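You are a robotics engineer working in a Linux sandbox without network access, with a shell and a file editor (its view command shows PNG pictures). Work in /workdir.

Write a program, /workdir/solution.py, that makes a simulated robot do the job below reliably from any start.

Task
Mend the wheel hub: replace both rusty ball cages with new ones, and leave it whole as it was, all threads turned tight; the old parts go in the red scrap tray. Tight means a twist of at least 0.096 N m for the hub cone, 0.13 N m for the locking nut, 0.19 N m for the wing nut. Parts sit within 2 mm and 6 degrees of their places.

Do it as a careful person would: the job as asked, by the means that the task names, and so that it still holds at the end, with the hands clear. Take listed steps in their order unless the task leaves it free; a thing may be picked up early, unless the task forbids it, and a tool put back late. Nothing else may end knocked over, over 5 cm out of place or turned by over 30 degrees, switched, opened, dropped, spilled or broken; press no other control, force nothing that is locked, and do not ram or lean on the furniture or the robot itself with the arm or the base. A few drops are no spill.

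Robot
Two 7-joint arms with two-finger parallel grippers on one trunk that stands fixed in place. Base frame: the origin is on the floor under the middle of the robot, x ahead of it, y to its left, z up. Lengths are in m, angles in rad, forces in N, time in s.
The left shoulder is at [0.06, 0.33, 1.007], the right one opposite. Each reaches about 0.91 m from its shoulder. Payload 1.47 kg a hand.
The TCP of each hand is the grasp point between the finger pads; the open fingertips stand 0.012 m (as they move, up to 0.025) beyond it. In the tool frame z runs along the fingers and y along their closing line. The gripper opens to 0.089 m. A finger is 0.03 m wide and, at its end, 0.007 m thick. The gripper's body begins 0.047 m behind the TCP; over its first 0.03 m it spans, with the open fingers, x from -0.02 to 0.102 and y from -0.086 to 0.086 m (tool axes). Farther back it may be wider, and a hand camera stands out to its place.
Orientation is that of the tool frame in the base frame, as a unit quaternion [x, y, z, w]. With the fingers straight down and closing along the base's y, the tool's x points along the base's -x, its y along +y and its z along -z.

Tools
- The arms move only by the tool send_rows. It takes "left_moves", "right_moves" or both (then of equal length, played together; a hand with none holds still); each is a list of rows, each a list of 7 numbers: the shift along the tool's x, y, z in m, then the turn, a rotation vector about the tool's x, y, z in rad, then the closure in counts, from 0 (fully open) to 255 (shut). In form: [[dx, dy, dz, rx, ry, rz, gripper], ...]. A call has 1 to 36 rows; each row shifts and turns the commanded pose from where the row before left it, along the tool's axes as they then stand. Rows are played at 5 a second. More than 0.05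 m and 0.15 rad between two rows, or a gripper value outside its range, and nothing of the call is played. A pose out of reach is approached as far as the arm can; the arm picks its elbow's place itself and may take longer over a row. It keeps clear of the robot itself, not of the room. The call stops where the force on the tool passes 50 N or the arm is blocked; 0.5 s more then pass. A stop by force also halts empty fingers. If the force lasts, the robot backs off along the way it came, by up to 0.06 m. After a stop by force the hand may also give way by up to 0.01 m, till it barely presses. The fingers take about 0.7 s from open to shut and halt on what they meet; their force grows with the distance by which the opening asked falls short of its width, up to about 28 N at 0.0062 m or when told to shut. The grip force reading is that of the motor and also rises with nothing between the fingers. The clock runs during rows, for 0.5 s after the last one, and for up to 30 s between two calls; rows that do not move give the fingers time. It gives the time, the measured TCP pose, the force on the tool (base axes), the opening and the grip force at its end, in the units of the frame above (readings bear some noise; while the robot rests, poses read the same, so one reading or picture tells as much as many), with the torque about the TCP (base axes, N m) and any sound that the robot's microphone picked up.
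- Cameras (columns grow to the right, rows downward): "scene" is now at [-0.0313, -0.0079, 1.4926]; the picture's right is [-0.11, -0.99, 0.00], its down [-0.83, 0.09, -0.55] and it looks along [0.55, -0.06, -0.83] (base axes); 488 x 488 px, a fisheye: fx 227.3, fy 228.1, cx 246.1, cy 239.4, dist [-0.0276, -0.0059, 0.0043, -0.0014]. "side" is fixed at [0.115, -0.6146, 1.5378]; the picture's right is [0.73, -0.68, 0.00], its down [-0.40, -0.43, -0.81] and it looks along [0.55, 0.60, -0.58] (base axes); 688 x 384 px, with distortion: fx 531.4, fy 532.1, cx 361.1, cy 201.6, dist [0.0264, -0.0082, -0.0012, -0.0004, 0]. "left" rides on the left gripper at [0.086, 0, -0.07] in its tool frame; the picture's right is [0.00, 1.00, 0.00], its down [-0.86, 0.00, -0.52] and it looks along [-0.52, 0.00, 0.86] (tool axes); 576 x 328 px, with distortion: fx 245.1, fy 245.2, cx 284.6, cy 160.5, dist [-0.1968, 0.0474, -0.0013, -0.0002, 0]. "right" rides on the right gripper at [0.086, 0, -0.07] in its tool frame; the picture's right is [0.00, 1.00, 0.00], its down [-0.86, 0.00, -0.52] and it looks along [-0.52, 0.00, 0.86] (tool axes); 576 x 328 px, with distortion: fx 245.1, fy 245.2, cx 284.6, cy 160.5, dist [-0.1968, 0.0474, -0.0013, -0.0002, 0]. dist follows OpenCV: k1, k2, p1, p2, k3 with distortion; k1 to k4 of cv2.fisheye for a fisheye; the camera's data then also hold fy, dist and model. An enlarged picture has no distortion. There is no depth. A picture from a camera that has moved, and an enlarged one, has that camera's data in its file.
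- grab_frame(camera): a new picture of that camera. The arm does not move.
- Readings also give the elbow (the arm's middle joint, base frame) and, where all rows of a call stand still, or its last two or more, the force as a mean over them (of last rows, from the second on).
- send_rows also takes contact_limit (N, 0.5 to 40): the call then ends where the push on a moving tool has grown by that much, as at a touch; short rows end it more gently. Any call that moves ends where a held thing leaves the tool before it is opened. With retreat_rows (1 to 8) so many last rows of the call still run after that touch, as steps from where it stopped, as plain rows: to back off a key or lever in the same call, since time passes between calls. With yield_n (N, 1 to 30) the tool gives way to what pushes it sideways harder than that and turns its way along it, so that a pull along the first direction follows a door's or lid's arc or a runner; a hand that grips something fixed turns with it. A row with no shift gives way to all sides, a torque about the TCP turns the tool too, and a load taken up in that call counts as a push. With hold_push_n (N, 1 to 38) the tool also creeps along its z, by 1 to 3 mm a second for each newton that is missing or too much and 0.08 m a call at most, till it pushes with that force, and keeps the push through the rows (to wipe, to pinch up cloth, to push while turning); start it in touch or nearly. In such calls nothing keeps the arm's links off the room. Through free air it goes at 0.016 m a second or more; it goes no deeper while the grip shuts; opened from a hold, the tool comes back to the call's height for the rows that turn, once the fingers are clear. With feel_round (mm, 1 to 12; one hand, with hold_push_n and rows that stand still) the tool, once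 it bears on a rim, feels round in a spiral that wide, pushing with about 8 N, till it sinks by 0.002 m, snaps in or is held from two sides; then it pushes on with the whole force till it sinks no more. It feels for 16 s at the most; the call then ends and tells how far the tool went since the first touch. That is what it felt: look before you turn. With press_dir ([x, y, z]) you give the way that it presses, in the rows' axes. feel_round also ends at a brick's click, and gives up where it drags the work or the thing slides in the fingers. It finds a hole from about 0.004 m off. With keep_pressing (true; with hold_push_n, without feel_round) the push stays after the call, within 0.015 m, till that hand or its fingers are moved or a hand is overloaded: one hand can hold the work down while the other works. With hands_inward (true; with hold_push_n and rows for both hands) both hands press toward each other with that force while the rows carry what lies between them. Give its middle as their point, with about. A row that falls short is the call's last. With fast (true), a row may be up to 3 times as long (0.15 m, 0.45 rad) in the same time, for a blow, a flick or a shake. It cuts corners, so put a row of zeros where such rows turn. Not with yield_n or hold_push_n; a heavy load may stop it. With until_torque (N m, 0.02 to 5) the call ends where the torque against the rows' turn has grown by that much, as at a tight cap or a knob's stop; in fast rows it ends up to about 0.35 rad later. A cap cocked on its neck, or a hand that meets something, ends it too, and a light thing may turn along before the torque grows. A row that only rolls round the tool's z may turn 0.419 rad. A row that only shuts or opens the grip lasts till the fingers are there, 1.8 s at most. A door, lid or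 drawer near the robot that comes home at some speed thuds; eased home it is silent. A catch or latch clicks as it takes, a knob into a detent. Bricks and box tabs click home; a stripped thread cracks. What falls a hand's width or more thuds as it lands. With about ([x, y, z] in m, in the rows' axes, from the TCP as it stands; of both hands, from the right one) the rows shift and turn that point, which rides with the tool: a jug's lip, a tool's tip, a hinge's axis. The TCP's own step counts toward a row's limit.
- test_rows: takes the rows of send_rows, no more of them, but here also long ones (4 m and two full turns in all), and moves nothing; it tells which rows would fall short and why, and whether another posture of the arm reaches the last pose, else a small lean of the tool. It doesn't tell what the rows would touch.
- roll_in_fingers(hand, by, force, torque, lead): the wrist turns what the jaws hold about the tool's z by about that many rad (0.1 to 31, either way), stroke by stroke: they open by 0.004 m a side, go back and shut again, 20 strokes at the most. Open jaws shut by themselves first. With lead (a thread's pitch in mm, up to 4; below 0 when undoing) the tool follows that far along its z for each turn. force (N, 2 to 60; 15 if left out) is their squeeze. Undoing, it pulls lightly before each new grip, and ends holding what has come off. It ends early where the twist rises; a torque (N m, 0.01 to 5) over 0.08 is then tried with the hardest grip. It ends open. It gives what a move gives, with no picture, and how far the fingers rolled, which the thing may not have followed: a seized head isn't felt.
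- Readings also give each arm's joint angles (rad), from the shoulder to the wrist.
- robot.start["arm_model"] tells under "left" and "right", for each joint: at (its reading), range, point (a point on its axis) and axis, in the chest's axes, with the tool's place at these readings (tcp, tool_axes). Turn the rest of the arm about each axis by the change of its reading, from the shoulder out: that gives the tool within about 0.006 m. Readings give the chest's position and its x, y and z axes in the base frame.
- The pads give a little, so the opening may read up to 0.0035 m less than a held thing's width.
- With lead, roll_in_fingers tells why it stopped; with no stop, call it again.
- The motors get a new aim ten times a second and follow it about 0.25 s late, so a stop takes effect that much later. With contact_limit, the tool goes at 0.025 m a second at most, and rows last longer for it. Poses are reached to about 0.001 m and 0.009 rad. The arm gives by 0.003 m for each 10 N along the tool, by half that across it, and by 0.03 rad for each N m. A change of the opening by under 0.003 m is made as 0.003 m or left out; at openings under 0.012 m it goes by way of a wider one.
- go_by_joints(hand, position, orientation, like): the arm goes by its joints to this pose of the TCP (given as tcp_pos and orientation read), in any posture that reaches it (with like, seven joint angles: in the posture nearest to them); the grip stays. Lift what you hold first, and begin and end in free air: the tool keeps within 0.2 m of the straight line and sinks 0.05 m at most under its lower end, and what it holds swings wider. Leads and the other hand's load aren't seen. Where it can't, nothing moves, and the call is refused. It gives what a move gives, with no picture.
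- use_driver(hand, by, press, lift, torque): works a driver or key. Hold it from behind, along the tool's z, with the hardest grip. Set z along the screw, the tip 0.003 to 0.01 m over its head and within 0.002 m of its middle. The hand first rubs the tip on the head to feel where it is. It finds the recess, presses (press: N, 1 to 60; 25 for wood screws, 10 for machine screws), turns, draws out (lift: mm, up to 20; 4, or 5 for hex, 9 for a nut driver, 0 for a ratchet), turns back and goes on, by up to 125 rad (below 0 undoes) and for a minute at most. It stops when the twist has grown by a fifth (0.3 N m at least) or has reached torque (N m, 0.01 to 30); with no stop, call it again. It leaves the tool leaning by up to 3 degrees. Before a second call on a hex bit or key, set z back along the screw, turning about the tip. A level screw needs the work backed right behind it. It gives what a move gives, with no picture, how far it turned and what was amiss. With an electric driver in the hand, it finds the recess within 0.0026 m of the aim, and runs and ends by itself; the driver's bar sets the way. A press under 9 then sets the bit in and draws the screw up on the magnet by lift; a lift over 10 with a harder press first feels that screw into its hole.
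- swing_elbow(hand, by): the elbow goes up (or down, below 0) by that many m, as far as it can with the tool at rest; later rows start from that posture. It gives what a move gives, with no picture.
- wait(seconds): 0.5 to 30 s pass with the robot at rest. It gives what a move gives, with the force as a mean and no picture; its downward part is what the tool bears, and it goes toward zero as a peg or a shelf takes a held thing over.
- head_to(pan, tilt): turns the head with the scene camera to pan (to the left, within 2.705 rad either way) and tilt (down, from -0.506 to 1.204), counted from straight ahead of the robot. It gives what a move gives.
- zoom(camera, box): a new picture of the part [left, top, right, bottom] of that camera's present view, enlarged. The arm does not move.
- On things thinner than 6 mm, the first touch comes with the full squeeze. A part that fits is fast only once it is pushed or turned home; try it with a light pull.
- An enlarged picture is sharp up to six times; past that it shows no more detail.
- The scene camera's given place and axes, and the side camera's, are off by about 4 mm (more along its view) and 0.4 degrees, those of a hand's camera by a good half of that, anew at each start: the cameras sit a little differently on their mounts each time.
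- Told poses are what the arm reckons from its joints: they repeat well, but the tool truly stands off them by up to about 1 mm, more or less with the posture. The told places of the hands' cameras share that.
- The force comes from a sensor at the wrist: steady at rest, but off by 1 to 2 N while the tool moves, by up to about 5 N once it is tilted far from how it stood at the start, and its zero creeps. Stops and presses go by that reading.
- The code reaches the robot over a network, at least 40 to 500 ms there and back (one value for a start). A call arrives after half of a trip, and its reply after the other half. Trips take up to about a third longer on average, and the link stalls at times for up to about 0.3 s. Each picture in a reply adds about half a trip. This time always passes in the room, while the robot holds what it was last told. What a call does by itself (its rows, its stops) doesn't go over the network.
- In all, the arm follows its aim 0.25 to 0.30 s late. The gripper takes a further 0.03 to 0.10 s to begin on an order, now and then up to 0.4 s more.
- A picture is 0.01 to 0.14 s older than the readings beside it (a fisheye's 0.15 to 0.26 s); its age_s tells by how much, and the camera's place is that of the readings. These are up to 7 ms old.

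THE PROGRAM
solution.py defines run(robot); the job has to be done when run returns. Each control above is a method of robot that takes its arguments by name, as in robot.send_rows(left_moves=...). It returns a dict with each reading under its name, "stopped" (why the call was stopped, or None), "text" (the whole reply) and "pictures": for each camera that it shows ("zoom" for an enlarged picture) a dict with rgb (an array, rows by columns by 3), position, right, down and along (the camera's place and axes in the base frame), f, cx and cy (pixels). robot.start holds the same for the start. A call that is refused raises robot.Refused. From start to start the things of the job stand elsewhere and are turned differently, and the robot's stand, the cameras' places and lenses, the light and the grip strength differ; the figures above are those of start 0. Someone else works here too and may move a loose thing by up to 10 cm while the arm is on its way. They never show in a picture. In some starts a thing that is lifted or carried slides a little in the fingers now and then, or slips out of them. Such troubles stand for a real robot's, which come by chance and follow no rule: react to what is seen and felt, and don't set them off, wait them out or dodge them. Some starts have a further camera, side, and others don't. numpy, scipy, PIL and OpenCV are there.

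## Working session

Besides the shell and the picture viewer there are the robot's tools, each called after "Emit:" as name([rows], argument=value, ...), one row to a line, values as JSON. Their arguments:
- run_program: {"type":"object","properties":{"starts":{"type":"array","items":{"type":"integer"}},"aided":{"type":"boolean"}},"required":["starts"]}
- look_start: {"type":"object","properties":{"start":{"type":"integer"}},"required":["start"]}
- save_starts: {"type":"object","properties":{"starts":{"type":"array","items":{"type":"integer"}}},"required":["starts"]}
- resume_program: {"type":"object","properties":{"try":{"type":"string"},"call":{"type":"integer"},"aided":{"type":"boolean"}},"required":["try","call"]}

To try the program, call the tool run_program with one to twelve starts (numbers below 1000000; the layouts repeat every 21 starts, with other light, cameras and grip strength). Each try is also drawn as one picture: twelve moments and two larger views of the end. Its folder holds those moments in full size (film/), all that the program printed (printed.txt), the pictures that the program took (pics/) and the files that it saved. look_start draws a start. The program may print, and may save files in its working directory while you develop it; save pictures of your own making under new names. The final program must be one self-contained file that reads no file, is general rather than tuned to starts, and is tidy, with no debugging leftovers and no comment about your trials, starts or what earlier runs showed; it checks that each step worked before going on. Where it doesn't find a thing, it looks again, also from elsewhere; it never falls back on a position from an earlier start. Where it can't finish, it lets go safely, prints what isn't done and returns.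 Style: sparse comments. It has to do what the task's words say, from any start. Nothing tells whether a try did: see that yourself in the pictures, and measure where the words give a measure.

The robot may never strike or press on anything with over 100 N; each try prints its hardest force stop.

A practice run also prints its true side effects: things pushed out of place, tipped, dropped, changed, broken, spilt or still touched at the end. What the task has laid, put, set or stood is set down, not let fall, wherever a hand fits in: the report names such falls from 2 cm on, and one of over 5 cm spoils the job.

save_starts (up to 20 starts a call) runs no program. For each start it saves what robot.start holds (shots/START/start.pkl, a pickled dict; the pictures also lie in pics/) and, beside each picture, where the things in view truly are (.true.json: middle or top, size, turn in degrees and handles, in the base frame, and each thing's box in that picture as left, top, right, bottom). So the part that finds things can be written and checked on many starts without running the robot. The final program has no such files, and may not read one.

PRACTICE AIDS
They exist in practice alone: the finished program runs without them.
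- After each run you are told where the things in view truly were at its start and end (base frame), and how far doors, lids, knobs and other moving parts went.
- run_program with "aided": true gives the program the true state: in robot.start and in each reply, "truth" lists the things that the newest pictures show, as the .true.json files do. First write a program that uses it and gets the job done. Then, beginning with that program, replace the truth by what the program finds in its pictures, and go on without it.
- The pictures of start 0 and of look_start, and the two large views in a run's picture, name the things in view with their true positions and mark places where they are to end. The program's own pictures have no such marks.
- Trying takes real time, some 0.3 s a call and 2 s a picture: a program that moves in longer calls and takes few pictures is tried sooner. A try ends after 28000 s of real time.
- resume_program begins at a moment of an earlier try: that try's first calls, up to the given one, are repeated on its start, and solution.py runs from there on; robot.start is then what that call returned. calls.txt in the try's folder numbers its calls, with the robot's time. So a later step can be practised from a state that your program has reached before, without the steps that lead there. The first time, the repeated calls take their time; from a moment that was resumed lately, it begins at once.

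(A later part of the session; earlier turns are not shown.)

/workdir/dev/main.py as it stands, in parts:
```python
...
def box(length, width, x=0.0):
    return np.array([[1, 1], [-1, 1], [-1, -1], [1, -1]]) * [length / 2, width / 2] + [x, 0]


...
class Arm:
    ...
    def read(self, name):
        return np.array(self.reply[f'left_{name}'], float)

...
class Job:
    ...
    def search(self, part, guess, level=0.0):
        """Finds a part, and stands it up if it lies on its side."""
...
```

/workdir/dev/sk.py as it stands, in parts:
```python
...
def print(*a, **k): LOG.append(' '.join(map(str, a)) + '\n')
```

Emit:
run_program(starts=[0,1,3,5,6,7,9,10,12,16,17,43], aided=true)

```text
start 0: the program ran to its end; ended at 895 s after 413 calls; force stops 0; side effects: hb old0 was dropped, not set down; picture: runs/033_start0/film.png
truly, at the start (base frame, m): new ball cage middle [0.545, 0.0, 0.774], turned -90.0 degrees; hub shell middle [0.65, 0.15, 0.85], turned -90.0 degrees; new ball cage middle [0.545, -0.06, 0.774], turned -90.0 degrees; dust shield middle [0.65, 0.15, 0.898], turned -90.0 degrees; locking nut middle [0.65, 0.15, 0.909], turned -90.0 degrees; wing nut middle [0.65, 0.15, 0.925], turned -90.0 degrees; red scrap tray top [0.653, -0.016, 0.763], turned -19.0 degrees; red scrap tray middle [0.653, -0.016, 0.771], turned -19.0 degrees
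truly, at the end (base frame, m): new ball cage middle [0.651, 0.15, 0.886], turned -94.0 degrees; hub shell middle [0.651, 0.15, 0.85], turned -91.0 degrees; new ball cage middle [0.65, 0.15, 0.814], turned -93.0 degrees; dust shield middle [0.65, 0.15, 0.898], turned -94.0 degrees; hub cone middle [0.65, 0.15, 0.894], turned 54.0 degrees; locking nut middle [0.65, 0.15, 0.909], turned 109.0 degrees; wing nut middle [0.65, 0.15, 0.925], turned 76.0 degrees; rusty ball cage middle [0.642, -0.031, 0.766], turned 111.0 degrees; rusty ball cage middle [0.677, -0.025, 0.766], turned -103.0 degrees; red scrap tray top [0.653, -0.016, 0.763], turned -19.0 degrees; hub board middle [0.61, 0.15, 0.767], turned -90.0 degrees; axle jig middle [0.65, 0.15, 0.848], turned -90.0 degrees; spare pedal middle [0.53, -0.556, 0.761], turned -4.0 degrees; red scrap tray middle [0.653, -0.016, 0.771], turned -19.0 degrees
truly, parts that move: pliers handle turns from -6 (shut) to 32 (open) degrees: -0 at the start, -0 to -0 on the way, -0 at the end; fourth length of chain turns from -100 (shut) to 100 (open) degrees: 0 at the start, 0 to 0 on the way, 0 at the end; fifth length of chain turns from -100 (shut) to 100 (open) degrees: -0 at the start, -0 to -0 on the way, -0 at the end; third length of chain turns from -100 (shut) to 100 (open) degrees: -0 at the start, -0 to -0 on the way, -0 at the end; sixth length of chain turns from -100 (shut) to 100 (open) degrees: -0 at the start, -0 to -0 on the way, -0 at the end; derailleur cage turns from 0 (shut) to 70 (open) degrees: -0 at the start, -0 to -0 on the way, -0 at the end; second length of chain turns from -100 (shut) to 100 (open) degrees: -0 at the start, -0 to -0 on the way, -0 at the end
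The hub is mended.
 432 DROP lower rusty cage [('[26.8 -174.8 7.7]', 0)]
 432 > search lower rusty cage
 544 DROP hub cone [('[-0.2 0.2 138.7]', 0)]
 657 ** SLIDE locking nut [ 0.7 -0.7 -2.3] tilt 0 w 0.0168 at [0.6 -0.6 198.1]
turns ['-0.01', '-0.03', '0.00'] calls 407 pics 34 dy -1.4 4.0 q7 -2.98 2.63 time 896 real 1539

start 1: the program ran to its end; ended at 986 s after 438 calls; force stops 0; side effects: none; picture: runs/033_start1/film.png
truly, at the start (base frame, m): new ball cage middle [0.545, 0.1, 0.774], turned -90.0 degrees; hub shell middle [0.65, 0.25, 0.85], turned -90.0 degrees; new ball cage middle [0.545, 0.04, 0.774], turned -90.0 degrees; dust shield middle [0.65, 0.25, 0.898], turned -90.0 degrees; locking nut middle [0.65, 0.25, 0.909], turned -90.0 degrees; wing nut middle [0.65, 0.25, 0.925], turned -90.0 degrees; red scrap tray top [0.642, 0.066, 0.763], turned 98.0 degrees; red scrap tray middle [0.642, 0.066, 0.771], turned 98.0 degrees
truly, at the end (base frame, m): new ball cage middle [0.65, 0.25, 0.886], turned -88.0 degrees; hub shell middle [0.649, 0.25, 0.85], turned -90.0 degrees; new ball cage middle [0.649, 0.25, 0.814], turned -86.0 degrees; dust shield middle [0.65, 0.25, 0.898], turned -86.0 degrees; hub cone middle [0.65, 0.25, 0.894], turned 7.0 degrees; locking nut middle [0.65, 0.25, 0.909], turned -59.0 degrees; wing nut middle [0.65, 0.25, 0.925], turned 75.0 degrees; rusty ball cage middle [0.641, 0.09, 0.766], turned -112.0 degrees; rusty ball cage middle [0.65, 0.047, 0.766], turned -106.0 degrees; red scrap tray top [0.642, 0.066, 0.763], turned 98.0 degrees; hub board middle [0.61, 0.25, 0.767], turned -90.0 degrees; axle jig middle [0.65, 0.25, 0.848], turned -90.0 degrees; spare pedal middle [0.53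, -0.456, 0.761], turned -4.0 degrees; spare pedal platform middle [0.526, -0.511, 0.761], turned to 0.0 degrees (shut 0.0, open 360.0)
truly, parts that move: spare pedal platform turns from 0 (shut) to 360 (open) degrees: 0 at the start, 0 to 0 on the way, 0 at the end; pliers handle turns from -6 (shut) to 32 (open) degrees: -0 at the start, -0 to -0 on the way, -0 at the end; fourth length of chain turns from -100 (shut) to 100 (open) degrees: 0 at the start, 0 to 0 on the way, 0 at the end; fifth length of chain turns from -100 (shut) to 100 (open) degrees: -0 at the start, -0 to -0 on the way, -0 at the end; third length of chain turns from -100 (shut) to 100 (open) degrees: -0 at the start, -0 to -0 on the way, -0 at the end; derailleur cage turns from 0 (shut) to 70 (open) degrees: -0 at the start, -0 to -0 on the way, -0 at the end; second length of chain turns from -100 (shut) to 100 (open) degrees: -0 at the start, -0 to -0 on the way, -0 at the end
The hub is mended.
 283 DROP dust shield [('[-116.3 -61.4 7.1]', 0)]
 283 > search dust shield
 544 ** SLIDE new lower cage [-0.2  0.5 -2.1] tilt 0 w 0.0253 at [1.0 0.2 50.1]
 716 ** SLIDE locking nut [ 3.9 -1.  30.9] tilt 20 w 0.0 at [-0.4 -1.2 205.3]
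 716 DROP locking nut [('[-0.3 0.6 179.1]', 20)]
turns ['-0.00', '-0.02', '-0.03'] calls 432 pics 40 dy -1.4 1.6 q7 -2.96 2.57 time 986 real 1633

start 3: the program ran to its end; ended at 1260 s after 499 calls; force stops 0; side effects: none; picture: runs/033_start3/film.png
truly, at the start (base frame, m): new ball cage middle [0.545, 0.05, 0.774], turned -90.0 degrees; hub shell middle [0.65, 0.2, 0.85], turned -90.0 degrees; new ball cage middle [0.545, -0.01, 0.774], turned -90.0 degrees; dust shield middle [0.65, 0.2, 0.898], turned -90.0 degrees; locking nut middle [0.65, 0.2, 0.909], turned -90.0 degrees; wing nut middle [0.65, 0.2, 0.925], turned -90.0 degrees; red scrap tray top [0.646, 0.003, 0.763], turned -65.0 degrees
truly, at the end (base frame, m): new ball cage middle [0.651, 0.2, 0.886], turned -90.0 degrees; hub shell middle [0.651, 0.2, 0.85], turned 141.0 degrees; new ball cage middle [0.651, 0.2, 0.814], turned -90.0 degrees; dust shield middle [0.65, 0.2, 0.898], turned -94.0 degrees; hub cone middle [0.65, 0.2, 0.894], turned 60.0 degrees; locking nut middle [0.65, 0.2, 0.909], turned 114.0 degrees; wing nut middle [0.65, 0.2, 0.925], turned 74.0 degrees; rusty ball cage middle [0.639, 0.018, 0.766], turned -116.0 degrees; rusty ball cage middle [0.658, -0.021, 0.766], turned 174.0 degrees; red scrap tray top [0.646, 0.003, 0.763], turned -65.0 degrees; hub board middle [0.61, 0.2, 0.767], turned -90.0 degrees; axle jig middle [0.65, 0.2, 0.848], turned -90.0 degrees; spare pedal middle [0.53, -0.505, 0.761], turned -4.0 degrees; spare pedal platform middle [0.526, -0.561, 0.761], turned to 0.0 degrees (shut 0.0, open 360.0)
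truly, parts that move: spare pedal platform turns from 0 (shut) to 360 (open) degrees: 0 at the start, 0 to 0 on the way, 0 at the end; pliers handle turns from -6 (shut) to 32 (open) degrees: -0 at the start, -0 to -0 on the way, -0 at the end; fourth length of chain turns from -100 (shut) to 100 (open) degrees: 0 at the start, 0 to 0 on the way, 0 at the end; fifth length of chain turns from -100 (shut) to 100 (open) degrees: -0 at the start, -0 to -0 on the way, -0 at the end; third length of chain turns from -100 (shut) to 100 (open) degrees: -0 at the start, -0 to -0 on the way, -0 at the end; sixth length of chain turns from -100 (shut) to 100 (open) degrees: -0 at the start, -0 to -0 on the way, -0 at the end; derailleur cage turns from 0 (shut) to 70 (open) degrees: -0 at the start, -0 to -0 on the way, -0 at the end; second length of chain turns from -100 (shut) to 100 (open) degrees: -0 at the start, -0 to -0 on the way, -0 at the end
The hub is mended.
 432 DROP upper rusty cage [('[-0.8 -87.1 3.6]', 0)]
 432 > search upper rusty cage
 629 ** MOVED hub cone [-33.8 199.9 7.6] [-82.8 117.9 7.6] 124.0 0 hand [-18.6 155.0 205.2]
 629 DROP hub shell [('[-8.8 302.9 26.6]', 90)]
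 629 > search hub shell
 710 > stand_up hub shell
 737 ** SLIDE hub shell [ 9.8  1.  25.1] tilt 180 w 0.0229 at [-125.2 194.6 249.9]
 829 > search hub cone
turns ['-0.02', '-0.03', '-0.02'] calls 493 pics 69 dy -1.7 0.6 q7 -3.06 2.50 time 1260 real 1995

start 5: the program ran to its end; ended at 939 s after 430 calls; force stops 0; side effects: none; picture: runs/033_start5/film.png
truly, at the start (base frame, m): new ball cage middle [0.495, -0.05, 0.774], turned -90.0 degrees; hub shell middle [0.6, 0.1, 0.85], turned -90.0 degrees; new ball cage middle [0.495, -0.11, 0.774], turned -90.0 degrees; dust shield middle [0.6, 0.1, 0.898], turned -90.0 degrees; wing nut middle [0.6, 0.1, 0.925], turned -90.0 degrees; red scrap tray top [0.615, -0.13, 0.763], turned -90.0 degrees; red scrap tray middle [0.615, -0.13, 0.771], turned -90.0 degrees
truly, at the end (base frame, m): new ball cage middle [0.6, 0.1, 0.886], turned -96.0 degrees; hub shell middle [0.6, 0.1, 0.85], turned -94.0 degrees; new ball cage middle [0.6, 0.1, 0.814], turned -94.0 degrees; dust shield middle [0.6, 0.1, 0.898], turned -139.0 degrees; locking nut middle [0.6, 0.1, 0.909], turned 99.0 degrees; wing nut middle [0.6, 0.1, 0.925], turned 66.0 degrees; rusty ball cage middle [0.614, -0.108, 0.766], turned -119.0 degrees; rusty ball cage middle [0.613, -0.155, 0.766], turned -110.0 degrees; red scrap tray top [0.615, -0.13, 0.763], turned -90.0 degrees; hub board middle [0.56, 0.1, 0.767], turned -90.0 degrees; axle jig middle [0.6, 0.1, 0.848], turned -90.0 degrees; spare pedal middle [0.479, -0.606, 0.761], turned -4.0 degrees
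truly, parts that move: pliers handle turns from -6 (shut) to 32 (open) degrees: -0 at the start, -0 to -0 on the way, -0 at the end; fourth length of chain turns from -100 (shut) to 100 (open) degrees: 0 at the start, 0 to 0 on the way, 0 at the end; fifth length of chain turns from -100 (shut) to 100 (open) degrees: -0 at the start, -0 to -0 on the way, -0 at the end; third length of chain turns from -100 (shut) to 100 (open) degrees: -0 at the start, -0 to -0 on the way, -0 at the end; sixth length of chain turns from -100 (shut) to 100 (open) degrees: -0 at the start, -0 to -0 on the way, -0 at the end; second length of chain turns from -100 (shut) to 100 (open) degrees: -0 at the start, -0 to -0 on the way, -0 at the end; seventh length of chain turns from -100 (shut) to 100 (open) degrees: 0 at the start, 0 to 0 on the way, 0 at the end; derailleur cage turns from 0 (shut) to 70 (open) degrees: -0 at the start, -0 to -0 on the way, -0 at the end
The hub is mended.
 328 DROP hub cone []
 328 > search hub cone
 667 DROP locking nut [('[-115.1 -1.5 5.4]', 0)]
 667 > search locking nut
turns ['-0.01', '-0.04', '-0.01'] calls 424 pics 42 dy -1.6 5.6 q7 -3.02 2.66 time 939 real 1593

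start 6: the program ran to its end; ended at 945 s after 426 calls; force stops 0; side effects: none; picture: runs/033_start6/film.png
truly, at the start (base frame, m): new ball cage middle [0.595, 0.0, 0.774], turned -90.0 degrees; hub shell middle [0.7, 0.15, 0.85], turned -90.0 degrees; new ball cage middle [0.595, -0.06, 0.774], turned -90.0 degrees; dust shield middle [0.7, 0.15, 0.898], turned -90.0 degrees; locking nut middle [0.7, 0.15, 0.909], turned -90.0 degrees; wing nut middle [0.7, 0.15, 0.925], turned -90.0 degrees; red scrap tray top [0.715, -0.08, 0.763], turned -90.0 degrees; hub board middle [0.66, 0.15, 0.767], turned -90.0 degrees
truly, at the end (base frame, m): new ball cage middle [0.7, 0.15, 0.886], turned -92.0 degrees; hub shell middle [0.701, 0.15, 0.85], turned -91.0 degrees; new ball cage middle [0.7, 0.15, 0.814], turned -91.0 degrees; dust shield middle [0.7, 0.15, 0.898], turned -99.0 degrees; hub cone middle [0.7, 0.15, 0.894], turned -5.0 degrees; locking nut middle [0.7, 0.15, 0.909], turned 109.0 degrees; wing nut middle [0.7, 0.15, 0.925], turned 78.0 degrees; rusty ball cage middle [0.715, -0.059, 0.766], turned -119.0 degrees; rusty ball cage middle [0.718, -0.105, 0.766], turned -108.0 degrees; red scrap tray top [0.715, -0.08, 0.763], turned -90.0 degrees; hub board middle [0.66, 0.15, 0.767], turned -90.0 degrees; axle jig middle [0.7, 0.15, 0.848], turned -90.0 degrees
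truly, parts that move: pliers handle turns from -6 (shut) to 32 (open) degrees: -0 at the start, -0 to -0 on the way, -0 at the end; fourth length of chain turns from -100 (shut) to 100 (open) degrees: 0 at the start, 0 to 0 on the way, 0 at the end; fifth length of chain turns from -100 (shut) to 100 (open) degrees: -0 at the start, -0 to -0 on the way, -0 at the end; third length of chain turns from -100 (shut) to 100 (open) degrees: -0 at the start, -0 to -0 on the way, -0 at the end; sixth length of chain turns from -100 (shut) to 100 (open) degrees: -0 at the start, -0 to -0 on the way, -0 at the end; second length of chain turns from -100 (shut) to 100 (open) degrees: -0 at the start, -0 to -0 on the way, -0 at the end; seventh length of chain turns from -100 (shut) to 100 (open) degrees: 0 at the start, 0 to 0 on the way, 0 at the end; derailleur cage turns from 0 (shut) to 70 (open) degrees: -0 at the start, -0 to -0 on the way, -0 at the end
The hub is mended.
 249 DROP locking nut [('[-110.0 10.3 4.7]', 0)]
 249 > search locking nut
 650 DROP dust shield [('[-116.0 -61.7 6.7]', 0)]
 650 > search dust shield
turns ['-0.02', '-0.04', '0.00'] calls 420 pics 42 dy -1.0 0.9 q7 -2.94 2.62 time 944 real 1599

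start 7: the program ran to its end; ended at 909 s after 434 calls; force stops 0; side effects: none; picture: runs/033_start7/film.png
truly, at the start (base frame, m): new ball cage middle [0.545, 0.0, 0.774], turned -90.0 degrees; hub shell middle [0.65, 0.15, 0.85], turned -90.0 degrees; new ball cage middle [0.545, -0.06, 0.774], turned -90.0 degrees; dust shield middle [0.65, 0.15, 0.898], turned -90.0 degrees; locking nut middle [0.65, 0.15, 0.909], turned -90.0 degrees; wing nut middle [0.65, 0.15, 0.925], turned -90.0 degrees; red scrap tray top [0.665, -0.08, 0.763], turned -90.0 degrees
truly, at the end (base frame, m): new ball cage middle [0.65, 0.15, 0.886], turned -92.0 degrees; hub shell middle [0.649, 0.15, 0.85], turned -91.0 degrees; new ball cage middle [0.65, 0.15, 0.814], turned -91.0 degrees; dust shield middle [0.65, 0.15, 0.898], turned -18.0 degrees; hub cone middle [0.65, 0.15, 0.894], turned -5.0 degrees; locking nut middle [0.65, 0.15, 0.909], turned 109.0 degrees; wing nut middle [0.65, 0.15, 0.925], turned 71.0 degrees; rusty ball cage middle [0.661, -0.059, 0.766], turned -120.0 degrees; rusty ball cage middle [0.662, -0.106, 0.766], turned -109.0 degrees; red scrap tray top [0.665, -0.08, 0.763], turned -90.0 degrees; hub board middle [0.61, 0.15, 0.767], turned -90.0 degrees; axle jig middle [0.65, 0.15, 0.848], turned -90.0 degrees; spare pedal middle [0.53, -0.556, 0.761], turned -4.0 degrees
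truly, parts that move: pliers handle turns from -6 (shut) to 32 (open) degrees: -0 at the start, -0 to -0 on the way, -0 at the end; fourth length of chain turns from -100 (shut) to 100 (open) degrees: 0 at the start, 0 to 0 on the way, 0 at the end; fifth length of chain turns from -100 (shut) to 100 (open) degrees: -0 at the start, -0 to -0 on the way, -0 at the end; third length of chain turns from -100 (shut) to 100 (open) degrees: -0 at the start, -0 to -0 on the way, -0 at the end; sixth length of chain turns from -100 (shut) to 100 (open) degrees: -0 at the start, -0 to -0 on the way, -0 at the end; seventh length of chain turns from -100 (shut) to 100 (open) degrees: 0 at the start, 0 to 0 on the way, 0 at the end; second length of chain turns from -100 (shut) to 100 (open) degrees: -0 at the start, -0 to -0 on the way, -0 at the end; derailleur cage turns from 0 (shut) to 70 (open) degrees: -0 at the start, -0 to -0 on the way, -0 at the end
The hub is mended.
 262 DROP dust shield [('[-114.1 -40.6 6.5]', 0)]
 262 > search dust shield
 627 DROP dust shield [('[-115.1 -61.6 6.5]', 0)]
 627 > search dust shield
turns ['-0.02', '-0.03', '-0.01'] calls 428 pics 41 dy -1.4 0.5 q7 -2.96 2.62 time 909 real 1527

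start 9: the program ran to its end; ended at 1052 s after 487 calls; force stops 0; side effects: none; picture: runs/033_start9/film.png
truly, at the start (base frame, m): new ball cage middle [0.545, -0.05, 0.774], turned -90.0 degrees; hub shell middle [0.65, 0.1, 0.85], turned -90.0 degrees; new ball cage middle [0.545, -0.11, 0.774], turned -90.0 degrees; dust shield middle [0.65, 0.1, 0.898], turned -90.0 degrees; locking nut middle [0.65, 0.1, 0.909], turned -90.0 degrees; wing nut middle [0.65, 0.1, 0.925], turned -90.0 degrees; red scrap tray top [0.665, -0.13, 0.763], turned -90.0 degrees; hub board middle [0.61, 0.1, 0.767], turned -90.0 degrees; axle jig middle [0.65, 0.1, 0.848], turned -90.0 degrees
truly, at the end (base frame, m): new ball cage middle [0.65, 0.1, 0.886], turned -92.0 degrees; hub shell middle [0.651, 0.1, 0.85], turned -90.0 degrees; new ball cage middle [0.65, 0.1, 0.814], turned -91.0 degrees; dust shield middle [0.649, 0.1, 0.898], turned -86.0 degrees; locking nut middle [0.65, 0.1, 0.909], turned 39.0 degrees; wing nut middle [0.65, 0.1, 0.925], turned 67.0 degrees; rusty ball cage middle [0.661, -0.109, 0.766], turned 131.0 degrees; rusty ball cage middle [0.663, -0.155, 0.766], turned -109.0 degrees; red scrap tray top [0.665, -0.13, 0.763], turned -90.0 degrees; hub board middle [0.61, 0.1, 0.767], turned -90.0 degrees; axle jig middle [0.65, 0.1, 0.848], turned -90.0 degrees
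truly, parts that move: pliers handle turns from -6 (shut) to 32 (open) degrees: -0 at the start, -0 to -0 on the way, -0 at the end; fourth length of chain turns from -100 (shut) to 100 (open) degrees: 0 at the start, 0 to 0 on the way, 0 at the end; fifth length of chain turns from -100 (shut) to 100 (open) degrees: -0 at the start, -0 to -0 on the way, -0 at the end; third length of chain turns from -100 (shut) to 100 (open) degrees: -0 at the start, -0 to -0 on the way, -0 at the end; sixth length of chain turns from -100 (shut) to 100 (open) degrees: -0 at the start, -0 to -0 on the way, -0 at the end; seventh length of chain turns from -100 (shut) to 100 (open) degrees: 0 at the start, 0 to 0 on the way, 0 at the end; second length of chain turns from -100 (shut) to 100 (open) degrees: -0 at the start, -0 to -0 on the way, -0 at the end; derailleur cage turns from 0 (shut) to 70 (open) degrees: -0 at the start, -0 to -0 on the way, -0 at the end
The hub is mended.
 429 DROP lower rusty cage [('[13.1 -254.9 7.7]', 0)]
 429 > search lower rusty cage
 668 DROP locking nut [('[-71.9 -0.9 4.7]', 0)]
 676 < grip locking nut False place None undone 6.00 err [-2.2 -0.9] true [('[-71.9 -0.9 4.7]', 154.0, 0)]
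 677 < take locking nut False place None undone 6.00 err [-2.2 -0.9] true [('[-71.9 -0.9 4.7]', 154.0, 0)]
 677 > follow_jig 
 686 < grip locking nut False place None undone 6.00 err [-2.2 -0.9] true [('[-71.9 -0.9 4.7]', 154.0, 0)]
 688 < take locking nut False place None undone 6.00 err [-2.2 -0.9] true [('[-71.9 -0.9 4.7]', 154.0, 0)]
 688 > follow_jig 
 701 < grip locking nut False place None undone 6.00 err [-2.2 -0.9] true [('[-71.9 -0.9 4.7]', 154.0, 0)]
 702 < take locking nut False place None undone 6.00 err [-2.2 -0.9] true [('[-71.9 -0.9 4.7]', 154.0, 0)]
 702 > follow_jig 
 713 < grip locking nut False place None undone 6.00 err [-2.2 -0.9] true [('[-71.9 -0.9 4.7]', 154.0, 0)]
 714 < take locking nut False place None undone 6.00 err [-2.2 -0.9] true [('[-71.9 -0.9 4.7]', 154.0, 0)]
turns ['-0.01', '-0.05', '-0.01'] calls 481 pics 51 dy -2.2 5.2 q7 -2.89 3.07 time 1052 real 1694

start 10: the program ran to its end; ended at 1009 s after 446 calls; force stops 0; side effects: none; picture: runs/033_start10/film.png
truly, at the start (base frame, m): new ball cage middle [0.595, -0.05, 0.774], turned -90.0 degrees; hub shell middle [0.7, 0.1, 0.85], turned -90.0 degrees; new ball cage middle [0.595, -0.11, 0.774], turned -90.0 degrees; dust shield middle [0.7, 0.1, 0.898], turned -90.0 degrees; locking nut middle [0.7, 0.1, 0.909], turned -90.0 degrees; wing nut middle [0.7, 0.1, 0.925], turned -90.0 degrees; red scrap tray top [0.715, -0.13, 0.763], turned -90.0 degrees
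truly, at the end (base frame, m): new ball cage middle [0.7, 0.1, 0.886], turned 46.0 degrees; hub shell middle [0.7, 0.1, 0.85], turned -91.0 degrees; new ball cage middle [0.7, 0.1, 0.814], turned -91.0 degrees; dust shield middle [0.701, 0.1, 0.907], turned -79.0 degrees; hub cone middle [0.7, 0.1, 0.894], turned 0.0 degrees; locking nut middle [0.7, 0.1, 0.911], turned -160.0 degrees; wing nut middle [0.586, 0.161, 0.77], turned 172.0 degrees; rusty ball cage middle [0.711, -0.108, 0.766], turned -121.0 degrees; rusty ball cage middle [0.714, -0.153, 0.766], turned -108.0 degrees; red scrap tray top [0.715, -0.13, 0.763], turned -90.0 degrees; hub board middle [0.66, 0.1, 0.767], turned -90.0 degrees; axle jig middle [0.7, 0.1, 0.848], turned -90.0 degrees
truly, parts that move: pliers handle turns from -6 (shut) to 32 (open) degrees: -0 at the start, -0 to -0 on the way, -0 at the end; fourth length of chain turns from -100 (shut) to 100 (open) degrees: 0 at the start, 0 to 0 on the way, 0 at the end; fifth length of chain turns from -100 (shut) to 100 (open) degrees: -0 at the start, -0 to -0 on the way, -0 at the end; third length of chain turns from -100 (shut) to 100 (open) degrees: -0 at the start, -0 to -0 on the way, -0 at the end; sixth length of chain turns from -100 (shut) to 100 (open) degrees: -0 at the start, -0 to -0 on the way, -0 at the end; seventh length of chain turns from -100 (shut) to 100 (open) degrees: 0 at the start, 0 to 0 on the way, 0 at the end; second length of chain turns from -100 (shut) to 100 (open) degrees: -0 at the start, -0 to -0 on the way, -0 at the end; derailleur cage turns from 0 (shut) to 70 (open) degrees: -0 at the start, -0 to -0 on the way, -0 at the end
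Stopped: the locking nut gives no hold on the axle. Not done: fit the locking nut, fit the wing nut.
 280 DROP dust shield [('[-122.7 -36.5 7.1]', 180)]
 280 > search dust shield
 559 DROP new upper cage [('[-0.7 -0.5 56.1]', 0), ('[-30.7 -50.5 20.1]', 0)]
 573 < grip new upper cage False place None undone 0.00 err None true [('[-30.7 -50.5 20.1]', 92.0, 0), ('[-0.
 575 < take new upper cage False place None undone 0.00 err None true [('[-30.7 -50.5 20.1]', 92.0, 0), ('[-0.
 575 > follow_jig 
 594 < grip new upper cage False place None undone 0.00 err None true [('[-30.7 -50.5 20.1]', 92.0, 0), ('[-0.
 596 < take new upper cage False place None undone 0.00 err None true [('[-30.7 -50.5 20.1]', 92.0, 0), ('[-0.
 596 > follow_jig 
 614 < grip new upper cage False place None undone 0.00 err None true [('[-30.7 -50.5 20.1]', 92.0, 0), ('[-0.
 615 < take new upper cage False place None undone 0.00 err None true [('[-30.7 -50.5 20.1]', 92.0, 0), ('[-0.
 615 > follow_jig 
 636 < grip new upper cage False place None undone 0.00 err None true [('[-30.7 -50.5 20.1]', 92.0, 0), ('[-0.
 638 < take new upper cage False place None undone 0.00 err None true [('[-30.7 -50.5 20.1]', 92.0, 0), ('[-0.
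turns ['-0.01'] calls 440 pics 50 dy -1.0 0.7 q7 -2.98 2.72 time 1009 real 1759

start 12: the program ran to its end; ended at 1098 s after 599 calls; force stops 0; side effects: none; picture: runs/033_start12/film.png
truly, at the start (base frame, m): new ball cage middle [0.595, 0.0, 0.774], turned -90.0 degrees; hub shell middle [0.7, 0.15, 0.85], turned -90.0 degrees; new ball cage middle [0.595, -0.06, 0.774], turned -90.0 degrees; dust shield middle [0.7, 0.15, 0.898], turned -90.0 degrees; locking nut middle [0.7, 0.15, 0.909], turned -90.0 degrees; wing nut middle [0.7, 0.15, 0.925], turned -90.0 degrees; red scrap tray top [0.715, -0.08, 0.763], turned -90.0 degrees; hub board middle [0.66, 0.15, 0.767], turned -90.0 degrees; axle jig middle [0.7, 0.15, 0.848], turned -90.0 degrees
truly, at the end (base frame, m): new ball cage middle [0.595, 0.0, 0.774], turned -90.0 degrees; hub shell middle [0.696, 0.212, 0.811], turned -95.0 degrees; new ball cage middle [0.595, -0.06, 0.774], turned -90.0 degrees; dust shield middle [0.587, 0.091, 0.765], turned -92.0 degrees; hub cone middle [0.664, 0.351, 0.766], turned 61.0 degrees; locking nut middle [0.586, 0.15, 0.763], turned 163.0 degrees; wing nut middle [0.585, 0.211, 0.77], turned 176.0 degrees; rusty ball cage middle [0.7, 0.15, 0.814], turned -90.0 degrees; rusty ball cage middle [0.718, -0.101, 0.766], turned -108.0 degrees; red scrap tray top [0.715, -0.08, 0.763], turned -90.0 degrees; hub board middle [0.66, 0.15, 0.767], turned -90.0 degrees; axle jig middle [0.7, 0.15, 0.848], turned -90.0 degrees
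truly, parts that move: pliers handle turns from -6 (shut) to 32 (open) degrees: -0 at the start, -0 to -0 on the way, -0 at the end; fourth length of chain turns from -100 (shut) to 100 (open) degrees: 0 at the start, 0 to 0 on the way, 0 at the end; fifth length of chain turns from -100 (shut) to 100 (open) degrees: -0 at the start, -0 to -0 on the way, -0 at the end; third length of chain turns from -100 (shut) to 100 (open) degrees: -0 at the start, -0 to -0 on the way, -0 at the end; sixth length of chain turns from -100 (shut) to 100 (open) degrees: -0 at the start, -0 to -0 on the way, -0 at the end; second length of chain turns from -100 (shut) to 100 (open) degrees: -0 at the start, -0 to -0 on the way, -0 at the end; derailleur cage turns from 0 (shut) to 70 (open) degrees: -0 at the start, -0 to -0 on the way, -0 at the end; eighth length of chain turns from -100 (shut) to 100 (open) degrees: 0 at the start, 0 to 0 on the way, 0 at the end
Stopped: the hub shell is not to be seen. Not done: take off the hub shell, take off the lower rusty cage, fit the new lower cage, fit the hub shell, fit the new upper cage, fit the hub cone, fit the dust shield, fit the locking nut, fit the wing nut.
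 404 DROP hub shell [('[-3.5 63.2 52.7]', 0)]
 404 > search hub shell
 559 > search hub shell
 675 > search hub shell
 785 > search hub shell
turns [] calls 596 pics 227 dy -1.0 0.4 q7 -2.86 2.62 time 1098 real 1277

start 16: the program ran to its end; ended at 930 s after 411 calls; force stops 0; side effects: hb old0 was dropped, not set down; picture: runs/033_start16/film.png
truly, at the start (base frame, m): new ball cage middle [0.595, -0.05, 0.774], turned -90.0 degrees; hub shell middle [0.7, 0.1, 0.85], turned -90.0 degrees; new ball cage middle [0.595, -0.11, 0.774], turned -90.0 degrees; dust shield middle [0.7, 0.1, 0.898], turned -90.0 degrees; locking nut middle [0.7, 0.1, 0.909], turned -90.0 degrees; wing nut middle [0.7, 0.1, 0.925], turned -90.0 degrees; red scrap tray top [0.715, -0.13, 0.763], turned -90.0 degrees
truly, at the end (base frame, m): new ball cage middle [0.7, 0.1, 0.886], turned -91.0 degrees; hub shell middle [0.7, 0.1, 0.85], turned -92.0 degrees; new ball cage middle [0.7, 0.1, 0.814], turned -104.0 degrees; dust shield middle [0.7, 0.1, 0.898], turned -94.0 degrees; hub cone middle [0.7, 0.1, 0.894], turned -6.0 degrees; locking nut middle [0.7, 0.1, 0.909], turned 127.0 degrees; wing nut middle [0.7, 0.1, 0.925], turned 69.0 degrees; rusty ball cage middle [0.719, -0.155, 0.766], turned -107.0 degrees; red scrap tray top [0.715, -0.13, 0.763], turned -90.0 degrees; hub board middle [0.66, 0.1, 0.767], turned -90.0 degrees; axle jig middle [0.7, 0.1, 0.848], turned -90.0 degrees
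truly, parts that move: pliers handle turns from -6 (shut) to 32 (open) degrees: -0 at the start, -0 to -0 on the way, -0 at the end; fourth length of chain turns from -100 (shut) to 100 (open) degrees: 0 at the start, 0 to 0 on the way, 0 at the end; fifth length of chain turns from -100 (shut) to 100 (open) degrees: -0 at the start, -0 to -0 on the way, -0 at the end; third length of chain turns from -100 (shut) to 100 (open) degrees: -0 at the start, -0 to -0 on the way, -0 at the end; sixth length of chain turns from -100 (shut) to 100 (open) degrees: -0 at the start, -0 to -0 on the way, -0 at the end; seventh length of chain turns from -100 (shut) to 100 (open) degrees: 0 at the start, 0 to 0 on the way, 0 at the end; derailleur cage turns from 0 (shut) to 70 (open) degrees: -0 at the start, -0 to -0 on the way, -0 at the end; second length of chain turns from -100 (shut) to 100 (open) degrees: -0 at the start, -0 to -0 on the way, -0 at the end
The hub is mended.
 450 DROP lower rusty cage [('[19.2 -255.2 8.5]', 0)]
 450 > search lower rusty cage
 472 DROP new lower cage [('[-104.8 -150.2 16.5]', 0), ('[-104.8 -210.2 16.5]', 0)]
 472 > search new lower cage
turns ['-0.01', '0.03', '-0.01'] calls 405 pics 38 dy -0.9 0.7 q7 -2.87 2.74 time 930 real 1557

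start 17: the program ran to its end; ended at 941 s after 422 calls; force stops 0; side effects: none; picture: runs/033_start17/film.png
truly, at the start (base frame, m): new ball cage middle [0.545, -0.05, 0.774], turned -90.0 degrees; hub shell middle [0.65, 0.1, 0.85], turned -90.0 degrees; new ball cage middle [0.545, -0.11, 0.774], turned -90.0 degrees; dust shield middle [0.65, 0.1, 0.898], turned -90.0 degrees; locking nut middle [0.65, 0.1, 0.909], turned -90.0 degrees; wing nut middle [0.65, 0.1, 0.925], turned -90.0 degrees; red scrap tray top [0.665, -0.13, 0.763], turned -90.0 degrees; hub board middle [0.61, 0.1, 0.767], turned -90.0 degrees; red scrap tray middle [0.665, -0.13, 0.771], turned -90.0 degrees
truly, at the end (base frame, m): new ball cage middle [0.65, 0.1, 0.886], turned -91.0 degrees; hub shell middle [0.65, 0.099, 0.85], turned -91.0 degrees; new ball cage middle [0.65, 0.099, 0.814], turned -91.0 degrees; dust shield middle [0.651, 0.1, 0.898], turned -96.0 degrees; hub cone middle [0.65, 0.1, 0.894], turned -9.0 degrees; locking nut middle [0.65, 0.1, 0.909], turned 109.0 degrees; wing nut middle [0.65, 0.1, 0.925], turned -98.0 degrees; rusty ball cage middle [0.663, -0.108, 0.766], turned -120.0 degrees; rusty ball cage middle [0.665, -0.154, 0.766], turned -109.0 degrees; red scrap tray top [0.665, -0.13, 0.763], turned -90.0 degrees; hub board middle [0.61, 0.1, 0.767], turned -90.0 degrees; axle jig middle [0.65, 0.1, 0.848], turned -90.0 degrees
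truly, parts that move: pliers handle turns from -6 (shut) to 32 (open) degrees: -0 at the start, -0 to -0 on the way, -0 at the end; fourth length of chain turns from -100 (shut) to 100 (open) degrees: 0 at the start, 0 to 0 on the way, 0 at the end; fifth length of chain turns from -100 (shut) to 100 (open) degrees: -0 at the start, -0 to -0 on the way, -0 at the end; third length of chain turns from -100 (shut) to 100 (open) degrees: -0 at the start, -0 to -0 on the way, -0 at the end; sixth length of chain turns from -100 (shut) to 100 (open) degrees: -0 at the start, -0 to -0 on the way, -0 at the end; seventh length of chain turns from -100 (shut) to 100 (open) degrees: 0 at the start, 0 to 0 on the way, 0 at the end; derailleur cage turns from 0 (shut) to 70 (open) degrees: -0 at the start, -0 to -0 on the way, -0 at the end; second length of chain turns from -100 (shut) to 100 (open) degrees: -0 at the start, -0 to -0 on the way, -0 at the end
The hub is mended.
 157 DROP wing nut [('[-117.0 59.8 12.4]', 0)]
 157 > search wing nut
 583 ** SLIDE hub cone [ 0.1 -0.5 -2. ] tilt 0 w 0.0168 at [0.1 -0.5 181.4]
 672 DROP locking nut [('[-111.0 -0.2 5.4]', 0)]
 672 > search locking nut
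turns ['-0.01', '-0.02', '0.03'] calls 416 pics 42 dy -2.0 5.4 q7 -2.91 2.67 time 941 real 1552

start 43: the program ran to its end; ended at 1022 s after 444 calls; force stops 0; side effects: hb old0 was dropped, not set down; picture: runs/033_start43/film.png
truly, at the start (base frame, m): new ball cage middle [0.545, 0.1, 0.774], turned -90.0 degrees; hub shell middle [0.65, 0.25, 0.85], turned -90.0 degrees; new ball cage middle [0.545, 0.04, 0.774], turned -90.0 degrees; dust shield middle [0.65, 0.25, 0.898], turned -90.0 degrees; locking nut middle [0.65, 0.25, 0.909], turned -90.0 degrees; wing nut middle [0.65, 0.25, 0.925], turned -90.0 degrees; red scrap tray top [0.642, 0.066, 0.763], turned 98.0 degrees; hub board middle [0.61, 0.25, 0.767], turned -90.0 degrees; axle jig middle [0.65, 0.25, 0.848], turned -90.0 degrees; red scrap tray middle [0.642, 0.066, 0.771], turned 98.0 degrees
truly, at the end (base frame, m): new ball cage middle [0.651, 0.252, 0.886], turned -93.0 degrees; hub shell middle [0.652, 0.252, 0.85], turned -92.0 degrees; new ball cage middle [0.651, 0.253, 0.814], turned -92.0 degrees; dust shield middle [0.651, 0.253, 0.898], turned -84.0 degrees; hub cone middle [0.651, 0.252, 0.894], turned 3.0 degrees; locking nut middle [0.651, 0.252, 0.909], turned 121.0 degrees; wing nut middle [0.651, 0.252, 0.925], turned 110.0 degrees; rusty ball cage middle [0.612, 0.091, 0.766], turned -101.0 degrees; rusty ball cage middle [0.65, 0.042, 0.766], turned -107.0 degrees; red scrap tray top [0.643, 0.065, 0.763], turned 98.0 degrees; hub board middle [0.611, 0.249, 0.767], turned -90.0 degrees; axle jig middle [0.651, 0.252, 0.848], turned -93.0 degrees; spare pedal middle [0.53, -0.456, 0.761], turned -4.0 degrees; spare pedal platform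 middle [0.526, -0.511, 0.761], turned to 0.0 degrees (shut 0.0, open 360.0)
truly, parts that move: spare pedal platform turns from 0 (shut) to 360 (open) degrees: 0 at the start, 0 to 0 on the way, 0 at the end; pliers handle turns from -6 (shut) to 32 (open) degrees: -0 at the start, -0 to -0 on the way, -0 at the end; fourth length of chain turns from -100 (shut) to 100 (open) degrees: 0 at the start, 0 to 0 on the way, 0 at the end; fifth length of chain turns from -100 (shut) to 100 (open) degrees: -0 at the start, -0 to -0 on the way, -0 at the end; third length of chain turns from -100 (shut) to 100 (open) degrees: -0 at the start, -0 to -0 on the way, -0 at the end; derailleur cage turns from 0 (shut) to 70 (open) degrees: -0 at the start, -0 to -0 on the way, -0 at the end; second length of chain turns from -100 (shut) to 100 (open) degrees: -0 at the start, -0 to -0 on the way, -0 at the end
The hub is mended.
 461 DROP lower rusty cage [('[-1.4 -207.3 7.3]', 0)]
 461 > search lower rusty cage
 648 DROP dust shield [('[-82.4 -43.3 6.3]', 0)]
 656 < grip dust shield False place None undone 0.00 err [ 0.6 -1.9] true [('[-82.4 -43.3 6.3]', -83.0, 0)]
 658 < take dust shield False place None undone 0.00 err [ 0.6 -1.9] true [('[-82.4 -43.3 6.3]', -83.0, 0)]
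 658 > follow_jig 
 668 < grip dust shield False place None undone 0.00 err [ 0.6 -1.9] true [('[-82.4 -43.3 6.3]', -83.0, 0)]
 670 < take dust shield False place None undone 0.00 err [ 0.6 -1.9] true [('[-82.4 -43.3 6.3]', -83.0, 0)]
 670 > follow_jig 
 680 < grip dust shield False place None undone 0.00 err [ 0.6 -1.9] true [('[-82.4 -43.3 6.3]', -83.0, 0)]
 682 < take dust shield False place None undone 0.00 err [ 0.6 -1.9] true [('[-82.4 -43.3 6.3]', -83.0, 0)]
 682 > follow_jig 
 692 < grip dust shield False place None undone 0.00 err [ 0.6 -1.9] true [('[-82.4 -43.3 6.3]', -83.0, 0)]
 694 < take dust shield False place None undone 0.00 err [ 0.6 -1.9] true [('[-82.4 -43.3 6.3]', -83.0, 0)]
turns ['-0.02', '-0.03', '0.07'] calls 438 pics 43 dy -1.4 0.6 q7 -2.95 2.57 time 1022 real 1714
```

```bash
cd /workdir && grep -n "MOVED" runs/033_start43/log.txt | head -5; awk '/DROP dust/{f=1} f' runs/033_start43/log.txt | sed -n '/> search/,/< slide_on/p' | grep -v picture | sed -E 's/ Tz .* ez [0-9.]+//; s/undone 0.00 err [^t]*//' | cut -c1-150 | head -40
```

```text
641: 728 ** MOVED dust shield [-82.4 -43.3 6.3] [-81.4 -53.3 7.3] -83.0 0 hand [-80.4 -53.6 4.0]
642: 728 ** MOVED axle jig [-0.4 0.7 89.3] [-0.4 3.7 89.3] -93.0 0 hand [-80.4 -53.6 4.0]
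 696 > search dust shield
 697      . 3  [-27.9 -10.6 205.5] yaw 0.36 w88.8 F [0.8, 0.5, -0.4] 
 697    match 0.42 [-76.8 -45.0 0.0] yaw 0.0
 697 > confirm dust shield
 700      . 3  [-77.5 -45.7 205.3] yaw 0.51 w54.9 F [0.0, 0.2, -0.2] 
 706      . 31 contact=4 [-76.9 -44.7 52.3] yaw 0.51 w54.9 F [-0.1, 0.1, 0.0] 
 706    match 0.92 [-80.2 -45.4 0.0] yaw 0.0
 706 < confirm dust shield 0.9176569 place [-81.6 -44.0 0.0] true [('[-82.4 -43.3 6.3]', -83.0, 0)]
 706 < search dust shield  place [-81.6 -44.0 0.0] true [('[-82.4 -43.3 6.3]', -83.0, 0)]
 706 > pick dust shield
 706 > confirm dust shield
 708      . 3  [-82.0 -44.1 52.9] yaw 0.41 w54.9 F [0.2, 0.5, -0.4] 
 708    match 0.92 [-80.4 -45.6 0.0] yaw 0.0
 708 < confirm dust shield 0.92482686 place [-81.7 -44.0 0.0] true [('[-82.4 -43.3 6.3]', -83.0, 0)]
 708 > reach 
 710      . 3  [-81.1 -44.6 30.6] yaw 0.41 w48.7 F [-0.2, -0.1, -0.6] 
 712      . 10 contact=4 [-81.3 -44.4 13.1] yaw 0.41 w48.7 F [0.0, 0.3, 0.7] stopped in row 8 (left hand): the force on the tool changed by as much
 712 < reach  False 
 714      . 3  [-82.3 -44.7 52.4] yaw 0.41 w48.7 F [-0.2, 0.3, -0.5] 
 714 > confirm dust shield
 715      . 3  [-82.4 -43.9 52.8] yaw 0.41 w54.9 F [-0.3, 0.2, -0.5] 
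 715    match 0.92 [-80.5 -45.8 0.0] yaw 0.0
 715 < confirm dust shield 0.9195677 place [-81.8 -44.3 0.0] true [('[-82.4 -43.3 6.3]', -83.0, 0)]
 715 > reach 
 717      . 3  [-82.0 -44.2 30.3] yaw 0.36 w48.7 F [0.1, 0.1, -0.6] 
 719      . 10 contact=4 [-81.3 -44.0 13.5] yaw 0.36 w48.7 F [-0.5, 0.4, 0.4] stopped in row 8 (left hand): the force on the tool changed by as much
 719 < reach  False 
 720      . 3  [-82.9 -44.2 53.8] yaw 0.35 w48.7 F [-0.1, 0.3, -0.3] 
 720 > confirm dust shield
 722      . 3  [-82.6 -44.3 52.6] yaw 0.36 w54.9 F [-0.1, 0.2, -0.2] 
 722    match 0.92 [-80.6 -45.7 0.0] yaw 0.0
 722 < confirm dust shield 0.9211686 place [-81.8 -44.1 0.0] true [('[-82.4 -43.3 6.3]', -83.0, 0)]
 722 > reach 
 724      . 3  [-81.6 -44.3 29.9] yaw 0.36 w74.8 F [0.1, 0.0, -0.1] 
 726      . 10 contact=4 [-82.1 -44.6 -0.2] yaw 0.36 w74.8 F [0.1, 0.1, -0.3] 
 726 < reach  True 
 726 > grip dust shield
 728 ** MOVED dust shield [-82.4 -43.3 6.3] [-81.4 -53.3 7.3] -83.0 0 hand [-80.4 -53.6 4.0]
 728 ** MOVED axle jig [-0.4 0.7 89.3] [-0.4 3.7 89.3] -93.0 0 hand [-80.4 -53.6 4.0]
 728      . 1  [-80.4 -53.6 4.0] yaw 0.36 w33.9 F [1.2, -10.1, 4.0] 
```

```bash
cd /workdir && awk 'length>120{print FILENAME": "FNR": "length}' dev/main.py; python -m pyflakes dev/main.py 2>&1 | head; python - <<'E'
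import ast,re
s=open('/workdir/dev/main.py').read(); t=ast.parse(s)
names=[n.name for n in ast.walk(t) if isinstance(n,(ast.FunctionDef,ast.ClassDef))]+[x.id for n in t.body if isinstance(n,ast.Assign) for x in n.targets if isinstance(x,ast.Name)]
print('unused:',[n for n in names if len(re.findall(r'\b'+n+r'\b',s))<2 and not n.startswith('__')])
print([l for l in s.split('\n') if re.search(r'truth|open\(|pickle|start \d|trial',l)])
E
sed -n '/def lying/,/axis, 0, np.pi)/p' dev/main.py
```

```text
dev/main.py: 160: 122
python3.13: No module named pyflakes
unused: []
[]
    def lying(cls, colour, *cylinders):
        """Cylinders on one level axis along x: radius, length and middle of each."""
        axis = max(cylinders)[0]
        return cls(colour, [(box(length, 2 * radius * np.cos(a), x), axis - radius * np.sin(a), axis + radius * np.sin(a))
                            for radius, length, x in cylinders for a in (0.25, 0.6, 0.95, 1.3)], axis, 0, np.pi)
```

```bash
cd /workdir && python - <<'E'
p='/workdir/dev/main.py'; s=open(p).read()
a='''        return cls(colour, [(box(length, 2 * radius * np.cos(a), x), axis - radius * np.sin(a), axis + radius * np.sin(a))
                            for radius, length, x in cylinders for a in (0.25, 0.6, 0.95, 1.3)], axis, 0, np.pi)
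'''
b='''        prisms = [(box(length, 2 * radius * np.cos(a), x), axis - radius * np.sin(a), axis + radius * np.sin(a))
                  for radius, length, x in cylinders for a in (0.25, 0.6, 0.95, 1.3)]
        return cls(colour, prisms, axis, 0, np.pi)
'''
assert a in s; open(p,'w').write(s.replace(a,b))
E
cp dev/main.py dev/main_034.py && cp dev/main.py solution.py && python -c "import solution; print('ok')" && rm -rf __pycache__
```

```text
ok
```

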